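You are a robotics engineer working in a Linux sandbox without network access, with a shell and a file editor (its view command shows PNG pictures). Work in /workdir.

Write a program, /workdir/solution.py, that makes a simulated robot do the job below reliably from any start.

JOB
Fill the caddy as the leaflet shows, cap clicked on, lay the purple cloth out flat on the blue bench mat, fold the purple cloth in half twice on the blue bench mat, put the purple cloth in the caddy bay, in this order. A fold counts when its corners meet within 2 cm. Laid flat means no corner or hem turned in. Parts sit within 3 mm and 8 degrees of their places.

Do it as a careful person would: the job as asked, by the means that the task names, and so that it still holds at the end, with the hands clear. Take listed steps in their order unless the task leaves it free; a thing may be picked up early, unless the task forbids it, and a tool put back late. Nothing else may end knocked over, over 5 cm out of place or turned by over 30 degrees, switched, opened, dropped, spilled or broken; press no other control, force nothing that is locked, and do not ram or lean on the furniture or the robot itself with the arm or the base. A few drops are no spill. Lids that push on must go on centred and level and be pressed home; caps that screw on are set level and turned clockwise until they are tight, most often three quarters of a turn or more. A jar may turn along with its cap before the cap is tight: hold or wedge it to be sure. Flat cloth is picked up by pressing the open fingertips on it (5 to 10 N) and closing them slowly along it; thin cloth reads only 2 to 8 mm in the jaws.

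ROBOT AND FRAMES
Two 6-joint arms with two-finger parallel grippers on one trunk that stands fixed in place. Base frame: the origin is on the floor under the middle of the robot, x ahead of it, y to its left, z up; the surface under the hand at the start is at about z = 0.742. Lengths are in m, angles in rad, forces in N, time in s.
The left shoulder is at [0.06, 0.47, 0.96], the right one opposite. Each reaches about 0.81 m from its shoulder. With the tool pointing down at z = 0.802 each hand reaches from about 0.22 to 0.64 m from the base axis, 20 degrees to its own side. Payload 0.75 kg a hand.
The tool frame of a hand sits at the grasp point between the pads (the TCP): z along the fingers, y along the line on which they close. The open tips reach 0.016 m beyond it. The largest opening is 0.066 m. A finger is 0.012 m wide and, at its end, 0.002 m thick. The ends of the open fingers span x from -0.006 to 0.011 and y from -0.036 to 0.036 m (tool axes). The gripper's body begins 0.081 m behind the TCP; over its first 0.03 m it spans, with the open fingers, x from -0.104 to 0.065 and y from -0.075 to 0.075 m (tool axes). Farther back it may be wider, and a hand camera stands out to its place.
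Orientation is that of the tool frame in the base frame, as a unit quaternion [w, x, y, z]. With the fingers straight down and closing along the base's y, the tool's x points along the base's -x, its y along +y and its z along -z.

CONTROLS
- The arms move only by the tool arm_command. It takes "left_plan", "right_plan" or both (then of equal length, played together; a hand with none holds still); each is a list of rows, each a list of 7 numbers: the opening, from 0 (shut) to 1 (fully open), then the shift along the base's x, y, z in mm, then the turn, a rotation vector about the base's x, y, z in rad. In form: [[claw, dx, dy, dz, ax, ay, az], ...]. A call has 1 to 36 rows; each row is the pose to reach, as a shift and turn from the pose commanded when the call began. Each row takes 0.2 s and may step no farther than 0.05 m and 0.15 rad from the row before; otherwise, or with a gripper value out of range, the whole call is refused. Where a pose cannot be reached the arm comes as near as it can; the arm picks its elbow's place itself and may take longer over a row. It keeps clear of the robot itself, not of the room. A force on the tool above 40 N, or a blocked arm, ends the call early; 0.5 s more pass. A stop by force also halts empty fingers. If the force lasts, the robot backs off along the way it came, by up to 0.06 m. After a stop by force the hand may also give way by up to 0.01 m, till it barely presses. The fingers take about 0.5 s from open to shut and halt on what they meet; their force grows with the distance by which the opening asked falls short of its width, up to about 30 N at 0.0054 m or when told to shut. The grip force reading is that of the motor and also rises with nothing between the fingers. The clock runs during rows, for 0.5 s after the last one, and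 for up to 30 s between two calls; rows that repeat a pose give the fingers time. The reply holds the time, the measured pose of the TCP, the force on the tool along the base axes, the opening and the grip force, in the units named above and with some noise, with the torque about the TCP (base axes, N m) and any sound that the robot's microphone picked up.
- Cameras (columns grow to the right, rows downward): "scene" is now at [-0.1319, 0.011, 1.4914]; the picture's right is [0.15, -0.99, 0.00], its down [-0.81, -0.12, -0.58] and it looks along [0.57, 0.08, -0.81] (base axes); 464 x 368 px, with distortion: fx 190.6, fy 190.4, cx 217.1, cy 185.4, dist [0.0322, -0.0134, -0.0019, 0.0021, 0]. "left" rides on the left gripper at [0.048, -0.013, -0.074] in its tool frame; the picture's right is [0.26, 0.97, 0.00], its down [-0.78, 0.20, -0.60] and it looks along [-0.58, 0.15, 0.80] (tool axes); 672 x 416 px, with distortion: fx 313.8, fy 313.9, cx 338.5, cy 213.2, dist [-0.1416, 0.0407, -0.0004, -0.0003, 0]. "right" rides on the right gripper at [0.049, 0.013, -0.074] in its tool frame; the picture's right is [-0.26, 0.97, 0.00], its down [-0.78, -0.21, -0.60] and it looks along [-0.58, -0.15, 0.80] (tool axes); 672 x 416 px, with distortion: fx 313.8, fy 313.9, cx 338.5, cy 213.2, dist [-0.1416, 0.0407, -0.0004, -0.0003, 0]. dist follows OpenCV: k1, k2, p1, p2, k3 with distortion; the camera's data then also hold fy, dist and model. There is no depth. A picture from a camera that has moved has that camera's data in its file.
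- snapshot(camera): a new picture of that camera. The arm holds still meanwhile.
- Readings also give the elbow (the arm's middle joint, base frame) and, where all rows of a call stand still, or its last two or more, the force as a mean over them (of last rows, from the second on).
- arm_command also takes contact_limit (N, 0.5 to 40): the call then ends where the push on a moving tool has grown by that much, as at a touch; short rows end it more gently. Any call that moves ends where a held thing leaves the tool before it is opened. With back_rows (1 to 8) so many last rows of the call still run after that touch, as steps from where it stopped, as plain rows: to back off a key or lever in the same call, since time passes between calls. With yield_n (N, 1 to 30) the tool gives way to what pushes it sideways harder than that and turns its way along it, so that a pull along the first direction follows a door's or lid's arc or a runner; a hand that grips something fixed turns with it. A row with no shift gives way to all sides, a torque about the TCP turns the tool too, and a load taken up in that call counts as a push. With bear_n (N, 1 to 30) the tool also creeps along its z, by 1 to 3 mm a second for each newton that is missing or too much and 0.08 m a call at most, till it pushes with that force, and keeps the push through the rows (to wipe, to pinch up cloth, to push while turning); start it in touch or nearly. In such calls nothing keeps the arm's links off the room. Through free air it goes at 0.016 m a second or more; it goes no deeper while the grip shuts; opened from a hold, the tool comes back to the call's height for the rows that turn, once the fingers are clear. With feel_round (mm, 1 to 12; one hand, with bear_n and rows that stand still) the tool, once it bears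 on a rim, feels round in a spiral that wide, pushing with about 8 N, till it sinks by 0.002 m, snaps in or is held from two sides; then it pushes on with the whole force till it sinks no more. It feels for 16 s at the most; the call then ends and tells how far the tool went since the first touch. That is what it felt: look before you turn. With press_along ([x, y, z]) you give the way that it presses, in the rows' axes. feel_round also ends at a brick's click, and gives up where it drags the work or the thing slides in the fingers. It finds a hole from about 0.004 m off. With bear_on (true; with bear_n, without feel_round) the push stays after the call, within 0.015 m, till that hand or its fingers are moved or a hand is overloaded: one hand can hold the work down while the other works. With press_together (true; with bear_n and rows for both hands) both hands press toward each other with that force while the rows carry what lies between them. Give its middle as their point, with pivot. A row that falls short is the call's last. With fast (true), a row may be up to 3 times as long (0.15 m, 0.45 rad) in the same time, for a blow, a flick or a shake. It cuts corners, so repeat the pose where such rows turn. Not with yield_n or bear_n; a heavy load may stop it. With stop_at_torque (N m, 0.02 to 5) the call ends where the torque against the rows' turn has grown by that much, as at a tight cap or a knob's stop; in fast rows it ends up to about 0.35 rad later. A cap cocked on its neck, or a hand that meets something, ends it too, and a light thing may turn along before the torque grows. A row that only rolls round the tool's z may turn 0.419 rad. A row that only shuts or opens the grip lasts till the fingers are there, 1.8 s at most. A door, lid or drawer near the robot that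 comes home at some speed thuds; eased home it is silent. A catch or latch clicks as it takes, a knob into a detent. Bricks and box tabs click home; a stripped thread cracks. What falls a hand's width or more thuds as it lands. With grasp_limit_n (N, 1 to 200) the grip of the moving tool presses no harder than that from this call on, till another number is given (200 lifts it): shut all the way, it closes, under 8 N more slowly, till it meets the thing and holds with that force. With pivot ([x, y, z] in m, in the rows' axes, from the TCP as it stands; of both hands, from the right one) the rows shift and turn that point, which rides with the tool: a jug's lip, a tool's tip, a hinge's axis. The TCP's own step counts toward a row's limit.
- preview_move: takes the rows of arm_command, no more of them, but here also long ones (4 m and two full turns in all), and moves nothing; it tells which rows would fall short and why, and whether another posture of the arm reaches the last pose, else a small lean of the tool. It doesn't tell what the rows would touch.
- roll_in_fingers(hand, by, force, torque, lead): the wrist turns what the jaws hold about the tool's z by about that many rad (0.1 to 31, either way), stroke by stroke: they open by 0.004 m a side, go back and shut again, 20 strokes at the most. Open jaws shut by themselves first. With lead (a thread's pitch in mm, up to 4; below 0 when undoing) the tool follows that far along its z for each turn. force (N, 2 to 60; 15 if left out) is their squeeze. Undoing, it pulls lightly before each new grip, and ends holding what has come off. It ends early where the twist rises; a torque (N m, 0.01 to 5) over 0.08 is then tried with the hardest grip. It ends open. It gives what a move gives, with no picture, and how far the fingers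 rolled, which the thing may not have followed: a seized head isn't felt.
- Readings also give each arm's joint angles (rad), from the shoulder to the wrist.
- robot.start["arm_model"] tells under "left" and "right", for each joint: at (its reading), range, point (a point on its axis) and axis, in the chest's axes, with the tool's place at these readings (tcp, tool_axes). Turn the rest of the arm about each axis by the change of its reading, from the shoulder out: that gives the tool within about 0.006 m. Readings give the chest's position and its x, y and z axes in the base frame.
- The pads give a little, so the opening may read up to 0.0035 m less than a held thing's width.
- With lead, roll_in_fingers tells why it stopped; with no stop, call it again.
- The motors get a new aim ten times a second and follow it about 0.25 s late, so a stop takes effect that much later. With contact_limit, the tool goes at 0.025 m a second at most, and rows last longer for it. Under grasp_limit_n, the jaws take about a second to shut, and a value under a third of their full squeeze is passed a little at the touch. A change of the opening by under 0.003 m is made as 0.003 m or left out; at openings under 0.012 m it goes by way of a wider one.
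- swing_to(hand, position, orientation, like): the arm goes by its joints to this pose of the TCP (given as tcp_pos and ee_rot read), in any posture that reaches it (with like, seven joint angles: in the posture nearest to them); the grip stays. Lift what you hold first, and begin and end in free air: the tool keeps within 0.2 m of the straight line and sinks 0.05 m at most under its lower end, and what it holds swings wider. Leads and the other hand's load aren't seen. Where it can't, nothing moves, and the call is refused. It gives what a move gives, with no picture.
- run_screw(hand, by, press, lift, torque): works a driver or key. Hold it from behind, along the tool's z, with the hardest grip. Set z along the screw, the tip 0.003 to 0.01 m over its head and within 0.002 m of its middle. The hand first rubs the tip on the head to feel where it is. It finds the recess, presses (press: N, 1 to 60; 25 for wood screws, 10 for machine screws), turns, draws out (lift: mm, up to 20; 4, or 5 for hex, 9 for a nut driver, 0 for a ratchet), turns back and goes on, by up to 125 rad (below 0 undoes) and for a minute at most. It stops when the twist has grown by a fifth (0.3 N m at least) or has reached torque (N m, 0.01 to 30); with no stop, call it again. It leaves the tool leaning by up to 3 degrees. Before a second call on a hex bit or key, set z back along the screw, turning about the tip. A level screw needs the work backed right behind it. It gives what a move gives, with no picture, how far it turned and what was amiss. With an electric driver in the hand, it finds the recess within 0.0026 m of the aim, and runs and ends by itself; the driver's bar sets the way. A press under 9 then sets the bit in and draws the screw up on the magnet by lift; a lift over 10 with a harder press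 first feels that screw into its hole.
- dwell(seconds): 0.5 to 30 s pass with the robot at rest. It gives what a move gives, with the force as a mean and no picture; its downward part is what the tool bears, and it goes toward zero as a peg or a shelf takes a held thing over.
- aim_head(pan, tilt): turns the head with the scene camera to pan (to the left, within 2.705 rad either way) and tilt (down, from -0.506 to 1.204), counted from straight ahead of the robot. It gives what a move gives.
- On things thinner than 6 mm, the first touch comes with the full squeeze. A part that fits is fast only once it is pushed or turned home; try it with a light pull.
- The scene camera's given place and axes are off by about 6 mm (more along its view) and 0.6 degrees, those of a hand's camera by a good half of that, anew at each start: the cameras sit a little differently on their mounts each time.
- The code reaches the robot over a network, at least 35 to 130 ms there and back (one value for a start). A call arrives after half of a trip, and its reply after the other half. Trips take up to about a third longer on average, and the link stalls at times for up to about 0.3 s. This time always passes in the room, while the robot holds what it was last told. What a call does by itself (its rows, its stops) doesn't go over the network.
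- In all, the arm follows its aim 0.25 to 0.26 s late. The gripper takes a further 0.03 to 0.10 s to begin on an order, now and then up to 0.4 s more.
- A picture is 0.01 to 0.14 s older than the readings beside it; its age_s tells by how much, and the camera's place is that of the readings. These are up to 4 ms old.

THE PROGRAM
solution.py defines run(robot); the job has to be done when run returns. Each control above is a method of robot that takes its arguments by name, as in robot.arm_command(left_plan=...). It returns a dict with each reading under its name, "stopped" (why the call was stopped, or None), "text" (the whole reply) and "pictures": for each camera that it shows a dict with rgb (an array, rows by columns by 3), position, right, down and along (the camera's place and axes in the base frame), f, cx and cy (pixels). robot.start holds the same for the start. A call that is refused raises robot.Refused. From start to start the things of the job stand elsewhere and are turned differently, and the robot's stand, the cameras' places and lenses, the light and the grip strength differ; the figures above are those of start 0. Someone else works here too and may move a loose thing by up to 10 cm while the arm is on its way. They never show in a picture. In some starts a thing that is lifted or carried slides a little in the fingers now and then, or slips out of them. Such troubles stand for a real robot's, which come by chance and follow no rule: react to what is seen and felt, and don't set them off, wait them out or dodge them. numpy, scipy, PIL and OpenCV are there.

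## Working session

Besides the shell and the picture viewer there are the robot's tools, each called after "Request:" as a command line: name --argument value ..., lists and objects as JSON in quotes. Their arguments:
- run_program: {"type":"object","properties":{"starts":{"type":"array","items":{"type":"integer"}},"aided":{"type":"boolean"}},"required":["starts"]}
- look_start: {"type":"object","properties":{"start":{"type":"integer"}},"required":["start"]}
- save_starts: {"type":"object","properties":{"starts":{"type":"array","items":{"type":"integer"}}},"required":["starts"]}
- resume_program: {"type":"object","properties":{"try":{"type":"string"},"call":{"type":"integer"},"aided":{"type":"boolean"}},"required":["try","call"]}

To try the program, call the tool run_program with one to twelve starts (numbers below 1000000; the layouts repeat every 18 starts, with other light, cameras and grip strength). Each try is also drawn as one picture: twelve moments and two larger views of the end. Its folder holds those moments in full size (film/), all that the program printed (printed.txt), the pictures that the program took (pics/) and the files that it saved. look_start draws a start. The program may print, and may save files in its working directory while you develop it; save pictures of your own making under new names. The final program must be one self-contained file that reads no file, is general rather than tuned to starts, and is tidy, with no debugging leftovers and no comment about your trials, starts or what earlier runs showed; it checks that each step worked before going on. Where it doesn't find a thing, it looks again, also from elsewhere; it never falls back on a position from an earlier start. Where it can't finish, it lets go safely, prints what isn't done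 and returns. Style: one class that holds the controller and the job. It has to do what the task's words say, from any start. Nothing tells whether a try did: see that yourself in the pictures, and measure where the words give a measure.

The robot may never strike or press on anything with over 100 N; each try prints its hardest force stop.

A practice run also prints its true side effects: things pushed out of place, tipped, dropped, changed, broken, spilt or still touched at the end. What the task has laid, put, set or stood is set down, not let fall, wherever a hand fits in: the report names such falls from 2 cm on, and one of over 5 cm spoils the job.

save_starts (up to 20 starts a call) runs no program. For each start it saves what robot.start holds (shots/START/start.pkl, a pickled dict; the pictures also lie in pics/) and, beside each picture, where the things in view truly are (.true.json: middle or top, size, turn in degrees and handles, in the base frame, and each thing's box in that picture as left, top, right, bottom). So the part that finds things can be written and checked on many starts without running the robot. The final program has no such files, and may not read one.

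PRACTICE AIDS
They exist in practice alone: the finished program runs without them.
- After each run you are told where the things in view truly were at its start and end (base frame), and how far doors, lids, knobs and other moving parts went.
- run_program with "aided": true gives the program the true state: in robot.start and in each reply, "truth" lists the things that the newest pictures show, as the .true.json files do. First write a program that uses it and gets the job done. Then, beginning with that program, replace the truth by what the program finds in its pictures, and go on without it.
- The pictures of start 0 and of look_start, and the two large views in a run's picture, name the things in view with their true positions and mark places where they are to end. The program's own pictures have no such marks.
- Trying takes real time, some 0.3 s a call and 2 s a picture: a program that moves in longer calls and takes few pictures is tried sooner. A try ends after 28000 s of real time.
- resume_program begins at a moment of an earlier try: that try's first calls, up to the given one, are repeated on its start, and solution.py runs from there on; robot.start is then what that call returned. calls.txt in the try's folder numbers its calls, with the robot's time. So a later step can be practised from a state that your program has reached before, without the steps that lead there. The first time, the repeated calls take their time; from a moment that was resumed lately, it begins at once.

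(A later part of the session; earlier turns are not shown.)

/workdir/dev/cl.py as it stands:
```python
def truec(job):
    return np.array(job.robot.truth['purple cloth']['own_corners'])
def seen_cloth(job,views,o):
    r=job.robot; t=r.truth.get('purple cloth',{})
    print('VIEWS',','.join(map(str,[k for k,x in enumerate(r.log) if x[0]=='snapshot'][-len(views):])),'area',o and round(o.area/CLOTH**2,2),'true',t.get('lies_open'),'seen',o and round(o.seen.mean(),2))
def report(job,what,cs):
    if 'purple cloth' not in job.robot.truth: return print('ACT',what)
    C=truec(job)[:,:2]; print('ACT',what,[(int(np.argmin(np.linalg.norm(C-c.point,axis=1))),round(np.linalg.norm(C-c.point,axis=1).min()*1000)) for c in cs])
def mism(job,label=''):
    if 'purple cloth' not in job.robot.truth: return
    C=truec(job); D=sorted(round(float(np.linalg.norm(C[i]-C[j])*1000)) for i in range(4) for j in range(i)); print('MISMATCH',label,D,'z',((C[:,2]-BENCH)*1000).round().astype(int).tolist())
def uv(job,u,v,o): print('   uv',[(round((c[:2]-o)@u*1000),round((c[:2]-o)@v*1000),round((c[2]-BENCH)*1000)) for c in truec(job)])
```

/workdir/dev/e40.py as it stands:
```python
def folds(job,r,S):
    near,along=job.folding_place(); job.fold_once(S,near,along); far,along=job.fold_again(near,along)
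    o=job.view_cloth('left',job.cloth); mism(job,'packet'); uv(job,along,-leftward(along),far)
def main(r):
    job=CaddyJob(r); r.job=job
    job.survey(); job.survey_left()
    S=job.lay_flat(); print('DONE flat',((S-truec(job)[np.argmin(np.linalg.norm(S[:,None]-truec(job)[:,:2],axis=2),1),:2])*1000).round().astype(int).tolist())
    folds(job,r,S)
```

```bash
cd /workdir; ls; wc -l src/*.py dev/cl.py dev/e40.py; cat src/10_geom.py
```

```text
__pycache__
dev
log.txt
old
pics
runs
shots
solution.py
src
start0
  256 src/10_geom.py
  264 src/20_vision.py
  101 src/30_cloth_vision.py
  330 src/40_robot.py
  181 src/50_parts.py
  209 src/60_cloth.py
  142 src/70_spread.py
   99 src/80_fold.py
   12 dev/cl.py
    8 dev/e40.py
 1602 total
"""Fill the cleaning caddy, then spread the purple cloth, fold it twice and stow it."""
from itertools import permutations, product
from types import SimpleNamespace

import cv2
import numpy as np
from scipy.ndimage import gaussian_filter1d, maximum_filter1d
from scipy.spatial import cKDTree
from scipy.spatial.transform import Rotation

SIDES, OTHER = ("left", "right"), {"left": "right", "right": "left"}
UP = np.array([0.0, 0.0, 1.0])

# The bench and its things (m). The caddy's x axis points from its bay to its sockets.
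BENCH = 0.742
MAT_HALF = np.array([0.29, 0.34])
CADDY_HALF = np.array([0.135, 0.100])
RIM_HEIGHT, DIVIDER_HEIGHT, FOAM_HEIGHT, FLOOR_HEIGHT = 0.030, 0.029, 0.0278, 0.004
FOAM_NEAR, FOAM_FAR, FOAM_SIDE = 0.0674, 0.1325, 0.0975
SOCKETS = {"bottle": (0.1001, 0.060, 0.0157), "tube": (0.1001, 0.0, 0.0117), "brush": (0.1001, -0.060, 0.0087)}
PROFILES = {  # From the foot up: radius and height in mm, and the colour of the surface that begins there.
    "bottle": [(15, 0, "azure"), (15, 27.6, "light"), (15.4, 27.7, "light"), (15.4, 66, "azure"), (15, 66.1, "azure"),
               (15, 70.2, "azure"), (9.6, 74.4, "light"), (9.6, 86.5, "light"), (6, 86.8, "light"), (6, 98, "light")],
    "tube": [(11, 0, "light"), (11, 31.5, "light"), (11.4, 31.6, "light"), (11.4, 62.2, "light"), (11, 62.3, "light"),
             (11, 71.9, "green"), (12, 72, "green"), (12, 84, "green")],
    "brush": [(8, 0, "orange"), (8, 60, "orange"), (6.4, 65.8, "light"), (6.1, 76, "dark"), (9, 95.6, "dark"),
              (7, 103, "dark")],
    "cap": [(12.5, 0, "light"), (12.5, 28, "light")],
}
GRIP_HEIGHTS = {"bottle": 0.058, "tube": 0.060, "brush": 0.056, "cap": 0.023}
CAP_SEAT, STAND_OFF = 0.073, 0.075
LEAFLET_HALF, LEAFLET_TOP, LEAFLET_FOOT = 0.21, np.array([0.134, 0.0, 0.265]), 0.193
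CLOTH, STITCH = 0.295, 0.002
PINCH, SCOOP, OVERHANG = 0.044, 0.048, 0.007

# The robot.
JOINTS = [0, 1, 3, 4, 5, 6]
UPPER_ARM, FOREARM, HAND, ELBOW_CRANK = 0.3058, 0.300, 0.1996, 0.1955
EASY_RANGE = np.array([(-2.6, -1.5, 0.65, -2.2, 0.22, -2.85), (2.6, 1.15, 3.0, 2.2, 2.1, 2.85)])
DEAD_BAND = np.array([0.005, 0.013, 0.005, 0.002, 0.002, 0.003])
TRUNK_FRONT, TRUNK_TOP, HAND_ROOM = 0.158, 0.865, 0.02
OPENING, TIP = 0.066, np.array([0.003, 0.0, 0.016])
FINGER_EDGE = np.array([[13.1, 11.8, -8.0], [8.3, 0.5, 16.8], [-1.6, 0.1, 15.6], [-17.7, 4.4, -30.0]]) / 1000
FINGER_BULK = np.array([[8.3, 2.5, 16.8], [8.3, 0, 16.8], [-1.6, 0, 15.6], [-1.6, 2.5, 15.6], [-25, 6, -50],
                        [16, 5, -50], [15, 19, -21], [15, 40, -30], [15, 50, -48], [-22, 50, -48]]) / 1000
ARM_ERRORS = np.r_[0.025, 0.02, 0.025, 0.06, 0.04, 0.06, 0.04, 0.05, 0.04, [0.0015] * 3, [0.004] * 3]
POSE_NOISE = np.r_[[0.0012] * 3, [0.004] * 3]


class Trouble(Exception):
    """A step could not be done."""


# ---------------------------------------------------------------- geometry

def unit(vectors):
    vectors = np.asarray(vectors, float)
    return vectors / np.maximum(np.linalg.norm(vectors, axis=-1, keepdims=True), 1e-12)


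def cross(first, second):
    """The cross product of level vectors."""
    return first[..., 0] * second[..., 1] - first[..., 1] * second[..., 0]


def heading_of(vector):
    return np.arctan2(vector[1], vector[0])


def bearing(angles):
    """Level unit vectors at these headings."""
    angles = np.asarray(angles, float)
    return np.stack([np.cos(angles), np.sin(angles), 0 * angles], -1)


def turn(vector):
    """The rotation matrix of a rotation vector."""
    return cv2.Rodrigues(np.array(vector, float))[0]


def frame(position=(0, 0, 0), axes=np.eye(3)):
    pose = np.eye(4)
    pose[:3, :3], pose[:3, 3] = axes, position
    return pose


def flat_frame(place):
    """The frame of a thing that stands on the bench at (x, y, yaw)."""
    return frame((place[0], place[1], BENCH), turn(UP * place[2]))


def carry(pose, points):
    return np.asarray(points, float) @ pose[:3, :3].T + pose[:3, 3]


def nudge(pose, change):
    """Shift a pose, and turn it about its own origin, both along the base's axes."""
    return frame(pose[:3, 3] + change[:3], turn(change[3:]) @ pose[:3, :3])


def shifted(pose, shift):
    return frame(pose[:3, 3] + shift, pose[:3, :3])


def difference(start, end):
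    """The change that nudges one pose to another."""
    return np.r_[end[:3, 3] - start[:3, 3], Rotation.from_matrix(end[:3, :3] @ start[:3, :3].T).as_rotvec()]


def tool_pose(position, heading=0.0, lean=0.0, roll=0.0):
    """Fingers down and leaning out towards a heading, then rolled about their own axis."""
    return frame(position, turn(UP * heading) @ turn((0, -lean, 0)) @ turn(UP * roll) @ np.diag([-1.0, 1.0, -1.0]))


def slopes(function, at, step=1e-5):
    """A function's value, and its derivatives along the last axis."""
    value = function(at)
    return value, np.stack([(function(at + step * axis) - value) / step for axis in np.eye(len(at))], -1)


def chain(arm, angles):
    """The tool's pose and the arm's Jacobian at these joint angles."""
    pose, points, axes = np.eye(4), [], []
    for point, axis, angle in zip(arm.points, arm.axes, angles - arm.home):
        points.append(carry(pose, point))
        axes.append(pose[:3, :3] @ axis)
        swing = turn(axis * angle)
        pose = pose @ frame(point - swing @ point, swing)
    pose = pose @ arm.home_pose
    return pose, np.vstack([np.cross(axes, pose[:3, 3] - np.array(points)).T, np.transpose(axes)])


def bent_chain(arm, angles, errors):
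    """The tool's pose with the joints' offsets, their sag under the arm's weight and the hand's own offset."""
    true_angles = angles + errors[:6]
    true_angles[[1, 2, 4]] -= errors[6:9] * chain(arm, angles)[1][2, [1, 2, 4]]
    pose, jacobian = chain(arm, true_angles)
    return pose @ nudge(np.eye(4), errors[9:]), jacobian


def joint_angles(arm, pose, guess, errors=np.zeros(15)):
    """The angles that bring the tool nearest to a pose, and by how much they miss it."""
    angles = np.array(guess, float)
    for _ in range(40):
        reached, jacobian = bent_chain(arm, angles, errors)
        miss = difference(reached, pose)
        if np.abs(miss).max() < 2e-5:
            break
        step = np.linalg.solve(jacobian.T @ jacobian + 1e-4 * np.eye(6), jacobian.T @ miss)
        angles = np.clip(angles + step * min(1.0, 0.3 / max(np.abs(step).max(), 1e-9)), *arm.limits.T)
    return angles, np.linalg.norm(miss[:3]) + 0.1 * np.linalg.norm(miss[3:])


def posture(arm, pose):
    """The joint angles of a pose, with the elbow up and the wrist bent down."""
    x, y, z = pose[:3, 3] - HAND * pose[:3, 2] - arm.points[1]
    bend = np.arccos(np.clip((x * x + y * y + z * z - UPPER_ARM ** 2 - FOREARM ** 2) / (2 * UPPER_ARM * FOREARM), -1, 1))
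    upper = np.arctan2(np.hypot(x, y), z) - np.arctan2(FOREARM * np.sin(bend), UPPER_ARM + FOREARM * np.cos(bend))
    wrist = (turn(UP * np.arctan2(y, x)) @ turn((0, upper + bend, 0))).T @ pose[:3, :3]
    mirror = np.sign(arm.axes[0, 2])
    return np.array([mirror * np.arctan2(y, x), upper - ELBOW_CRANK, bend + ELBOW_CRANK,
                     mirror * np.arctan2(wrist[1, 2], wrist[0, 2]), np.arccos(np.clip(wrist[2, 2], -1, 1)),
                     mirror * np.arctan2(wrist[2, 1], -wrist[2, 0])])


def lattice(corner, *sides, spacing=0.01):
    """Points that fill a line, a parallelogram or a block, from one corner and the sides that meet there."""
    points = np.array([corner], float)
    for side in np.array(sides, float):
        steps = np.linspace(0, 1, int(np.linalg.norm(side) / spacing) + 2)
        points = (points[:, None] + steps[:, None] * side).reshape(-1, 3)
    return points


def hand_points(gap):
    """Points on the fingers, the gripper's body and its camera, in the tool's frame."""
    pieces = [lattice((-0.104, -0.078, z), (0.169, 0, 0), (0, 0.156, 0), spacing=0.014) for z in (-0.081, -0.11)]
    pieces.append(lattice((0.03, -0.035, -0.08), (0.04, 0, 0), (0, 0.07, 0), (0, 0, 0.015), spacing=0.016))
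    for share in np.linspace(0, 1, 11):
        section = lattice((-0.004 - 0.026 * share, gap / 2, 0.016 - 0.097 * share), (0.013 + 0.035 * share, 0, 0),
                          (0, 0.003 + 0.04 * share, 0), spacing=0.014)
        pieces += [section, section * (1, -1, 1)]
    return np.vstack(pieces)


def leaflet_points():
    """Points on the leaflet's easel, in the frame of its lower front edge."""
    corner, across = np.array([0, -LEAFLET_HALF, 0]), np.array([0, 2 * LEAFLET_HALF, 0])
    back = LEAFLET_TOP - (LEAFLET_FOOT, 0, 0)
    ends = [lattice(corner + end + share * LEAFLET_TOP, ((1 - share) * LEAFLET_FOOT, 0, 0))
            for end in (0, across) for share in np.linspace(0, 1, 27)]
    return np.vstack([lattice(corner, across, LEAFLET_TOP), lattice(corner + (LEAFLET_FOOT, 0, 0), across, back), *ends])


def caddy_points():
    """Points on the caddy's rim and its foam block."""
    rim = [lattice((*start, RIM_HEIGHT), (*(end - start), 0), spacing=0.006)
           for start, end, _ in rectangle_sides(-CADDY_HALF, CADDY_HALF)]
    foam = lattice((FOAM_NEAR - 0.003, -FOAM_SIDE, DIVIDER_HEIGHT), (FOAM_FAR - FOAM_NEAR, 0, 0), (0, 2 * FOAM_SIDE, 0))
    return np.vstack([*rim, foam])


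def profile_of(name):
    """A part's radii, heights and colours."""
    radii, heights, colours = zip(*PROFILES[name])
    return np.array(radii) / 1000, np.array(heights) / 1000, colours


def part_points(name):
    """Points on a part's surface."""
    radii, heights, _ = profile_of(name)
    levels = np.r_[heights, np.arange(0, heights[-1], 0.008)]
    rings = np.interp(levels, heights, radii)[:, None, None] * bearing(np.arange(12) * np.pi / 6)
    return (rings + levels[:, None, None] * UP).reshape(-1, 3)


def rectangle_sides(low, high):
    """A rectangle's sides, anticlockwise, with their outward normals."""
    corners = np.array([high, (low[0], high[1]), low, (high[0], low[1])])
    return zip(corners, np.roll(corners, -1, 0), np.array([(0, 1), (-1, 0), (0, -1), (1, 0)]))


def hold_pose(point, heading, flip, lean, tilt=0.0):
    """The tool's pose with the fingertips at a point, closing across a heading, leaning along it and tilted to its left."""
    slanted = turn(UP * heading) @ turn((tilt, 0, 0))
    return frame(point, slanted) @ tool_pose((0, 0, 0), 0, lean, flip * np.pi) @ frame(-TIP)


def bulk(points):
    """Those of the hand's points that belong to its fingers, its rail and its camera."""
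    return (points[:, 0] > -0.04) & ((points[:, 0] < 0.026) | (np.abs(points[:, 1]) < 0.036))


def leftward(vector):
    """A level vector turned a quarter turn to the left."""
    return np.array([-vector[1], vector[0]])


def above(place, height):
    """The point at a height over a place on the bench."""
    return np.array([place[0], place[1], BENCH + height])


def ring(centre, radius):
    """Places on the bench all round a centre."""
    return np.asarray(centre)[:2] + radius * bearing(np.arange(24) * np.pi / 12)[:, :2]


def outside(pose, half, places):
    """How far places lie outside a rectangle on the bench; below zero inside it."""
    beyond = np.abs((places - pose[:2, 3]) @ pose[:2, :2]) - half
    return np.linalg.norm(np.maximum(beyond, 0), axis=-1) + np.minimum(beyond.max(-1), 0)


PARKED = {"left": tool_pose((0.3, 0.48, 1.01)), "right": tool_pose((0.3, -0.5, 1.01))}
```

```bash
cd /workdir; cat src/40_robot.py
```

```text
class CaddyJob:
    """The controller of both arms, and the job."""

    # ------------------------------------------------------------ state and readings

    def __init__(self, robot):
        self.robot = robot
        self.reading = robot.start
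        self.arms = {side: self.make_arm(side) for side in SIDES}
        self.slots = {"left": slice(0, 15), "right": slice(15, 30), "mat": slice(30, 33), "caddy": slice(33, 36)}
        self.belief = np.zeros(36)
        self.doubt = None
        self.leaflet = None
        self.parts, self.seated = {}, []
        self.held = None
        self.cloth, self.spent = None, []

    def make_arm(self, side):
        start = self.robot.start
        model, chest = start["arm_model"][side], np.array(start["chest position"])
        arm = SimpleNamespace(
            home=np.array(model["at"])[JOINTS], points=np.array(model["point"])[JOINTS] + chest,
            axes=unit(np.array(model["axis"])[JOINTS]), limits=np.array(model["range"])[JOINTS],
            home_pose=frame(model["tcp"] + chest, Rotation.from_matrix(np.transpose(model["tool_axes"])).as_matrix()),
            grip=1.0, flip=0, first_picture=start["pictures"][side])
        arm.angles, arm.command = arm.home.copy(), arm.home.copy()
        arm.given_mount = arm.mount = np.linalg.inv(arm.home_pose) @ self.camera_pose(start["pictures"][side])
        return arm

    @staticmethod
    def camera_pose(picture):
        axes = np.c_[picture["right"], picture["down"], picture["along"]]
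        return frame(picture["position"], Rotation.from_matrix(axes).as_matrix())

    def take_reading(self, reply):
        self.reading = reply
        for side, arm in self.arms.items():
            angles = np.array(reply[side + "_joint angles"])[JOINTS]
            pose, jacobian = chain(arm, angles)
            arm.angles = angles + np.linalg.pinv(jacobian[:3]) @ (reply[side + "_tcp_pos"] - pose[:3, 3])

    def tool(self, side):
        """Where the tool truly is."""
        return bent_chain(self.arms[side], self.arms[side].angles, self.belief[self.slots[side]])[0]

    def gap(self, side):
        return self.reading[side + "_finger_gap"]

    def landmark(self, name):
        return flat_frame(self.belief[self.slots[name]])

    # ------------------------------------------------------------ motion

    def angles_for(self, side, pose, guess=None):
        arm = self.arms[side]
        return joint_angles(arm, pose, arm.angles if guess is None else guess, self.belief[self.slots[side]])

    def send(self, commands, grips=None, **options):
        """Play joint commands as rows; False if the arm stopped or fell short."""
        rows = {side: np.array([self.arms[side].command, *path]) for side, path in commands.items()}
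        strides = np.max([[np.linalg.norm(difference(*(chain(self.arms[side], end)[0] for end in ends)).reshape(2, 3),
                                          axis=1) / (0.046, 0.135) for ends in zip(path, path[1:])]
                          for side, path in rows.items()], (0, 2))
        times = np.concatenate([np.linspace(row, row + 1, int(stride) + 2)[1:] for row, stride in enumerate(strides)])
        for first in range(0, len(times), 36):
            plans = {}
            for side, path in rows.items():
                arm, plan = self.arms[side], plans.setdefault(side + "_plan", [])
                origin = chain(arm, arm.command)[0]
                openings = np.broadcast_to((grips or {}).get(side, arm.grip), len(strides))
                for time in times[first:first + 36]:
                    arm.command = np.array([np.interp(time, range(len(path)), joint) for joint in path.T])
                    arm.grip = float(openings[int(np.ceil(time)) - 1])
                    change = difference(origin, chain(arm, arm.command)[0])
                    plan.append([arm.grip, *(change[:3] * 1000).tolist(), *change[3:].tolist()])
            self.take_reading(self.robot.arm_command(**plans, **options))
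            if self.reading["stopped"] or "short" in self.reading["text"]:
                for side in commands:
                    self.arms[side].command = self.arms[side].angles.copy()
                return False
        return True

    def move(self, paths, step=0.04, grips=None, free=True, **options):
        """Take the tools through true poses, leading each joint by its friction's dead band."""
        paths = {side: [self.tool(side), *path] for side, path in paths.items()}
        changes = {side: np.array([difference(*ends) for ends in zip(path, path[1:])]) for side, path in paths.items()}
        lengths = np.max([np.linalg.norm(change.reshape(-1, 2, 3), axis=2) / (step, 0.12)
                          for change in changes.values()], (0, 2))
        times = np.concatenate([np.linspace(leg, leg + 1, int(length) + 2)[1:] for leg, length in enumerate(lengths)])
        last = times[-1] - (times[-2] if len(times) > 1 else 0.0)
        times = np.r_[times[:-1], times[-1] - last * np.array([0.4, 0.12, 0.0])]
        commands, leads = {}, {}
        for side, path in paths.items():
            arm, commands[side] = self.arms[side], []
            angles = anchor = arm.angles
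            lead = np.clip(arm.command - angles, -DEAD_BAND, DEAD_BAND)
            for time in times:
                leg = int(np.ceil(time)) - 1
                angles = self.angles_for(side, nudge(path[leg], changes[side][leg] * (time - leg)), angles)[0]
                moved = np.abs(angles - anchor) > 0.001
                lead, anchor = np.where(moved, np.sign(angles - anchor) * DEAD_BAND, lead), np.where(moved, angles, anchor)
                commands[side].append(angles + lead)
            leads[side] = lead
        done = self.send(commands, grips, **options)
        for side in paths if done and free else ():
            self.arms[side].command = self.arms[side].angles + leads[side]
        return done

    def go(self, side, *poses, grip=None, **options):
        return self.move({side: poses}, grips=None if grip is None else {side: grip}, **options)

    def set_grip(self, side, grip, **options):
        return self.send({side: [self.arms[side].command]}, {side: grip}, **options)

    def trim(self, side, point, goal):
        """Bring a point that rides with the tool over a goal, by the waist and the wrist, whose friction is least."""
        arm, joints = self.arms[side], [0, 4]
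        for _ in range(5):
            spot, rates = slopes(lambda angles: carry(bent_chain(arm, angles, self.belief[self.slots[side]])[0], point),
                                 arm.angles)
            if np.linalg.norm((goal - spot)[:2]) < 0.0004:
                break
            change = np.linalg.solve(rates[:2, joints], (goal - spot)[:2])
            command, before = arm.command.copy(), arm.angles
            slack = (command - before)[joints] * np.sign(change)
            command[joints] += change + np.sign(change) * np.maximum(0.6 * DEAD_BAND[joints] - slack, 0) * (np.abs(change) > 0.0007)
            self.send({side: [command]})
            moved = np.abs(arm.angles - before) > 0.0006
            arm.command = np.where(moved, arm.angles + np.sign(arm.angles - before) * DEAD_BAND, arm.command)
            print('      trim',((goal-spot)[:2]*1000).round(1),(change*1000).round(1),((arm.angles-before)*1000).round(1))

    def obstacles(self, *skipped, arm=None):
        """The things on the bench, and an arm if asked, as a tree of points."""
        points = [carry(self.leaflet, leaflet_points())]
        if arm:
            tool, hand = self.tool(arm), hand_points(self.gap(arm))
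            wrist, ball = carry(tool, (0, 0, -HAND)), 0.04 * unit(lattice((-1, -1, -1), *2 * np.eye(3), spacing=0.7))
            bones = [lattice(wrist, end - wrist, spacing=0.03) for end in (self.reading[arm + "_elbow"], carry(tool, (0, 0, -0.13)))]
            points += [carry(tool, hand[bulk(hand)]), (np.vstack(bones)[:, None] + ball).reshape(-1, 3)]
        points += [] if "caddy" in skipped else [carry(self.landmark("caddy"), caddy_points())]
        points += [carry(pose, part_points(name)) for name, pose in self.parts.items() if name not in skipped]
        return cKDTree(np.vstack(points))

    @staticmethod
    def clearance(obstacles, points, poses, spacing=0.012):
        """How near points that ride with the tool come to the obstacles on the way through these poses."""
        way = [poses[0]]
        for start, end in zip(poses, poses[1:]):
            change = difference(start, end)
            count = int((np.linalg.norm(change[:3]) + 0.15 * np.linalg.norm(change[3:])) / spacing) + 1
            way += [nudge(start, change * (index + 1) / count) for index in range(count)]
        placed = np.array([carry(pose, points) for pose in way])
        from_trunk = np.maximum(placed[..., 0] - TRUNK_FRONT, placed[..., 2] - TRUNK_TOP)[:, bulk(points)].min()
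        from_bench = placed[..., 2].min() - BENCH + 0.012
        return min(obstacles.query(placed, distance_upper_bound=0.03)[0].min(), from_trunk, from_bench, 0.03)

    def reaches(self, side, *poses):
        """Whether the arm goes through these poses well within its joints' range."""
        angles = np.array([posture(self.arms[side], pose) for pose in poses])
        return bool(np.all((angles > EASY_RANGE[0]) & (angles < EASY_RANGE[1])) and np.all(np.abs(np.diff(angles[:, 5])) < 3))

    def heading(self, side, point):
        """The direction in which an arm points when it reaches for a point."""
        return heading_of(np.asarray(point)[:2] - self.arms[side].points[0][:2])

    def travel(self, side, goal, grip=None):
        """Go to a pose by the shortest of several ways that keeps the hand and its load clear of the things."""
        start, obstacles = self.tool(side), self.obstacles(*self.held[:1] if self.held else (), arm=OTHER[side])
        points = hand_points(max(self.gap(side), (grip or 0) * OPENING))
        if self.held:
            points = np.vstack([points, carry(self.held[1], part_points(self.held[0]))])
        wanted = min(0.025, *(self.clearance(obstacles, points, [end]) - 0.002 for end in (start, goal)))
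        best = (-np.inf, None)
        for height, retreat in ((0, 0), (0.88, 0), (0.94, 0), (0.94, 0.06), (1.0, 0.06), (1.0, 0.14), (1.1, 0.14)):
            way = [shifted(end, UP * max(height - end[2, 3], 0) - retreat * bearing(self.heading(side, end[:3, 3])))
                   for end in (start, goal) if height] + [goal]
            room = self.clearance(obstacles, points, [start, *way], 0.02)
            if room > best[0] and all(self.reaches(side, pose) for pose in way[:-1]):
                best = room, way
            if best[0] >= wanted:
                break
        if best[0]<wanted: print('    travel',len(best[1]),round(best[0],3),round(wanted,3))
        self.go(side, *self.untwisted(side, best[1]), grip=grip)
        if np.linalg.norm((self.tool(side) - goal)[:3, 3]) > 0.03:
            raise Trouble(f"the {side} arm was stopped on its way")

    def untwisted(self, side, way):
        """A way with a pose added wherever the shorter turn would take the wrist past its stop."""
        arm, poses = self.arms[side], [self.tool(side)]
        for pose in way:
            ends = posture(arm, poses[-1]), posture(arm, pose)
            if abs(ends[1][5] - ends[0][5]) > 2:
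                poses.append(frame((poses[-1] + pose)[:3, 3] / 2, chain(arm, np.mean(ends, 0))[0][:3, :3]))
            poses.append(pose)
        return poses[1:]

    def park(self, side):
        """Take a hand out of the other's way and out of the pictures."""
        if np.linalg.norm((self.tool(side) - PARKED[side])[:3, 3]) > 0.03:
            self.travel(side, PARKED[side])

    # ------------------------------------------------------------ looking

    def snapshot(self, camera):
        picture = self.robot.snapshot(camera=camera)["pictures"][camera]
        return self.make_view(camera, picture)

    def make_view(self, camera, picture):
        rgb = cv2.GaussianBlur(picture["rgb"].astype(np.float32), (0, 0), 0.7)
        view = SimpleNamespace(camera=camera, rgb=rgb, maps=colour_maps(rgb), pose=self.camera_pose(picture),
                               focal=np.array([picture["f"], picture.get("fy", picture["f"])]),
                               centre=np.array([picture["cx"], picture["cy"]]),
                               distortion=picture.get("dist", np.zeros(5)), clear=np.ones(rgb.shape[:2], np.float32))
        if camera in SIDES:
            view.angles, view.gap = self.arms[camera].angles, self.gap(camera)
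        return view

    def fit_mount(self, side, views):
        """Find how the camera sits on its hand from the outline of the open fingers."""
        arm, edges = self.arms[side], finger_edges(views[0].gap)
        brightest = SimpleNamespace(**vars(views[0]))
        brightest.rgb = np.max([view.rgb for view in views], 0)
        brightest.maps = colour_maps(brightest.rgb)

        def mount(change):
            return arm.given_mount @ nudge(np.eye(4), change)
        fit = fit_edges(brightest, lambda change: outline_pixels(brightest, edges, np.eye(4), mount(change)),
                        edges.colours, np.diag([0.003, 0.003, 0.007, 0.005, 0.005, 0.005]) ** 2, 0.5)
        arm.mount = mount(fit.found)
        return fit

    def register(self, view):
        """Correct a hand picture's pose, and the belief about arm, mat and caddy, by the edges it shows."""
        side, arm = view.camera, self.arms[view.camera]
        view.clear = view.past_fingers = finger_mask(view, arm.mount, view.gap, 4)
        view.pose = bent_chain(arm, view.angles, self.belief[self.slots[side]])[0] @ arm.mount
        view.clear = hide(view, carry(self.leaflet, leaflet_points()[::7]), 6).clear
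        if self.held:
            view.clear = hide(view, carry(self.tool(side) @ self.held[1], part_points(self.held[0])), 8).clear

        def tool_at(errors):
            return bent_chain(arm, view.angles, errors)[0]
        errors = self.belief[self.slots[side]]
        tool = tool_at(errors)
        link = np.zeros((12, 36))
        link[:6, self.slots[side]] = slopes(lambda values: difference(tool, tool_at(values)), errors)[1]
        link[6:, 30:] = np.eye(6)
        spread = link @ self.doubt @ link.T + np.diag(np.r_[POSE_NOISE, np.zeros(6)] ** 2)
        mat = mat_edges()
        caddy = caddy_edges(carry(np.linalg.inv(self.landmark("caddy")) @ tool, arm.mount[:3, 3]))

        def place(change):
            camera, places = nudge(tool, change[:6]) @ arm.mount, self.belief[30:] + change[6:]
            return np.concatenate([outline_pixels(view, mat, flat_frame(places[:3]), camera),
                                   outline_pixels(view, caddy, flat_frame(places[3:]), camera)], 1)
        fit = fit_edges(view, place, np.r_[mat.colours, caddy.colours], spread)
        gain = self.doubt @ link.T @ np.linalg.inv(spread)
        self.belief = self.belief + gain @ fit.found
        self.doubt = self.doubt - gain @ (spread - fit.spread) @ gain.T
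        view.tool = nudge(tool, fit.found[:6])
        view.pose, view.clear = view.tool @ arm.mount, view.past_fingers
        return fit

    def look(self, side):
        view = self.snapshot(side)
        fit = self.register(view)
        print('    look',(fit.found*1000).round(1),int(fit.heed.sum()),fit.in_view.sum())
        return view

    @staticmethod
    def find_landmark(view, name):
        """Where the mat, the caddy or the leaflet stands in the head's picture, and how well it fits there."""
        if name == "mat":
            half, reach, height = MAT_HALF, 12, 0.0
            patches = [(-half, half, {"mat": 3, "light": -1})]
        elif name == "caddy":
            (x, y), reach, height = CADDY_HALF, 40, RIM_HEIGHT
            patches = [((-x, -y), (FOAM_NEAR, y), {"light": 1, "mat": -2}),
                       ((FOAM_NEAR, -y), (x, y), {"dark": 2, "light": -1, "mat": -2}),
                       ((-x - 0.02, -y - 0.02), (x + 0.02, y + 0.02), {"mat": 1})]
        else:
            y, reach, height = LEAFLET_HALF, 28, 0.0
            patches = [((0, -y), (0.1, y), {"light": 1, "mat": -3}), ((-0.04, -y), (0, y), {"mat": 2}),
                       ((0, -y - 0.04), (0.06, y + 0.04), {"mat": 1})]
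        place = best_placement(view, patches, np.radians(np.arange(-reach, reach + 1, 4)), BENCH + height)
        eye = carry(np.linalg.inv(flat_frame(place)), view.pose[:3, 3])
        edges = {"mat": mat_edges(), "caddy": caddy_edges(eye), "leaflet": leaflet_edges()}[name]
        fit = fit_edges(view, lambda change: outline_pixels(view, edges, flat_frame(place + change)),
                        edges.colours, np.diag([0.012, 0.012, 0.03]) ** 2)
        return place + fit.found, fit.heed.mean()

    def calibrate(self, side, poses):
        """Take pictures from these poses and learn how the arm truly stands, in the order that explains them best."""
        views = []
        for pose in poses:
            self.travel(side, pose, grip=1.0)
            views.append(self.snapshot(side))
        self.fit_mount(side, views)
        belief, doubt = self.belief, self.doubt

        def learn(first, start):
            self.belief, self.doubt = start, doubt
            return sum(self.register(view).heed.sum() for view in views[first:] + views[:first]), first, self.belief
        tries = [learn(first, belief) for first in range(len(views))]
        print('CAL',side,[round(t[0]) for t in tries],round(learn(*max(tries, key=lambda attempt: attempt[:2])[1:])[0]))
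        return views

    def survey(self):
        """Find the bench's things and learn how the right arm truly stands."""
        self.move({side: [shifted(PARKED[side], UP * 0.04)] for side in SIDES})
        scene = self.snapshot("scene")
        caddy, leaflet = self.find_landmark(scene, "caddy")[0], self.find_landmark(scene, "leaflet")[0]
        self.leaflet = flat_frame(leaflet)
        bare = hide(hide(scene, carry(self.leaflet, leaflet_points())), carry(flat_frame(caddy), caddy_points()))
        self.belief[30:] = np.r_[self.find_landmark(bare, "mat")[0], caddy]
        self.doubt = np.diag(np.r_[ARM_ERRORS, ARM_ERRORS, [0.004, 0.004, 0.015] * 2] ** 2)
        for axis in (30, 31):
            self.doubt[np.ix_([axis, axis + 3], [axis, axis + 3])] += 0.010 ** 2
        self.doubt[30, 30] += 0.008 ** 2
        views = self.calibrate("right", self.lookouts())
        self.leaflet = self.landmark("caddy") @ np.linalg.inv(flat_frame(caddy)) @ self.leaflet
        self.find_parts(views, PROFILES)

    def lookouts(self):
        """Poses from which the right hand sees the caddy and the mat around it."""
        x, y = self.belief[33:35]
        return [tool_pose((x + ahead, y + aside, height), heading, lean) for ahead, aside, height, heading, lean in
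                ((-0.02, -0.10, 1.0, 0.7, 0.05), (0.06, -0.07, 1.0, 0.0, 0.45), (0.0, 0.03, 0.96, -0.4, -0.1),
                 (0.03, 0.13, 1.0, 0.2, 0.4), (0.0, 0.18, 1.0, 0.6, 0.05))]
```

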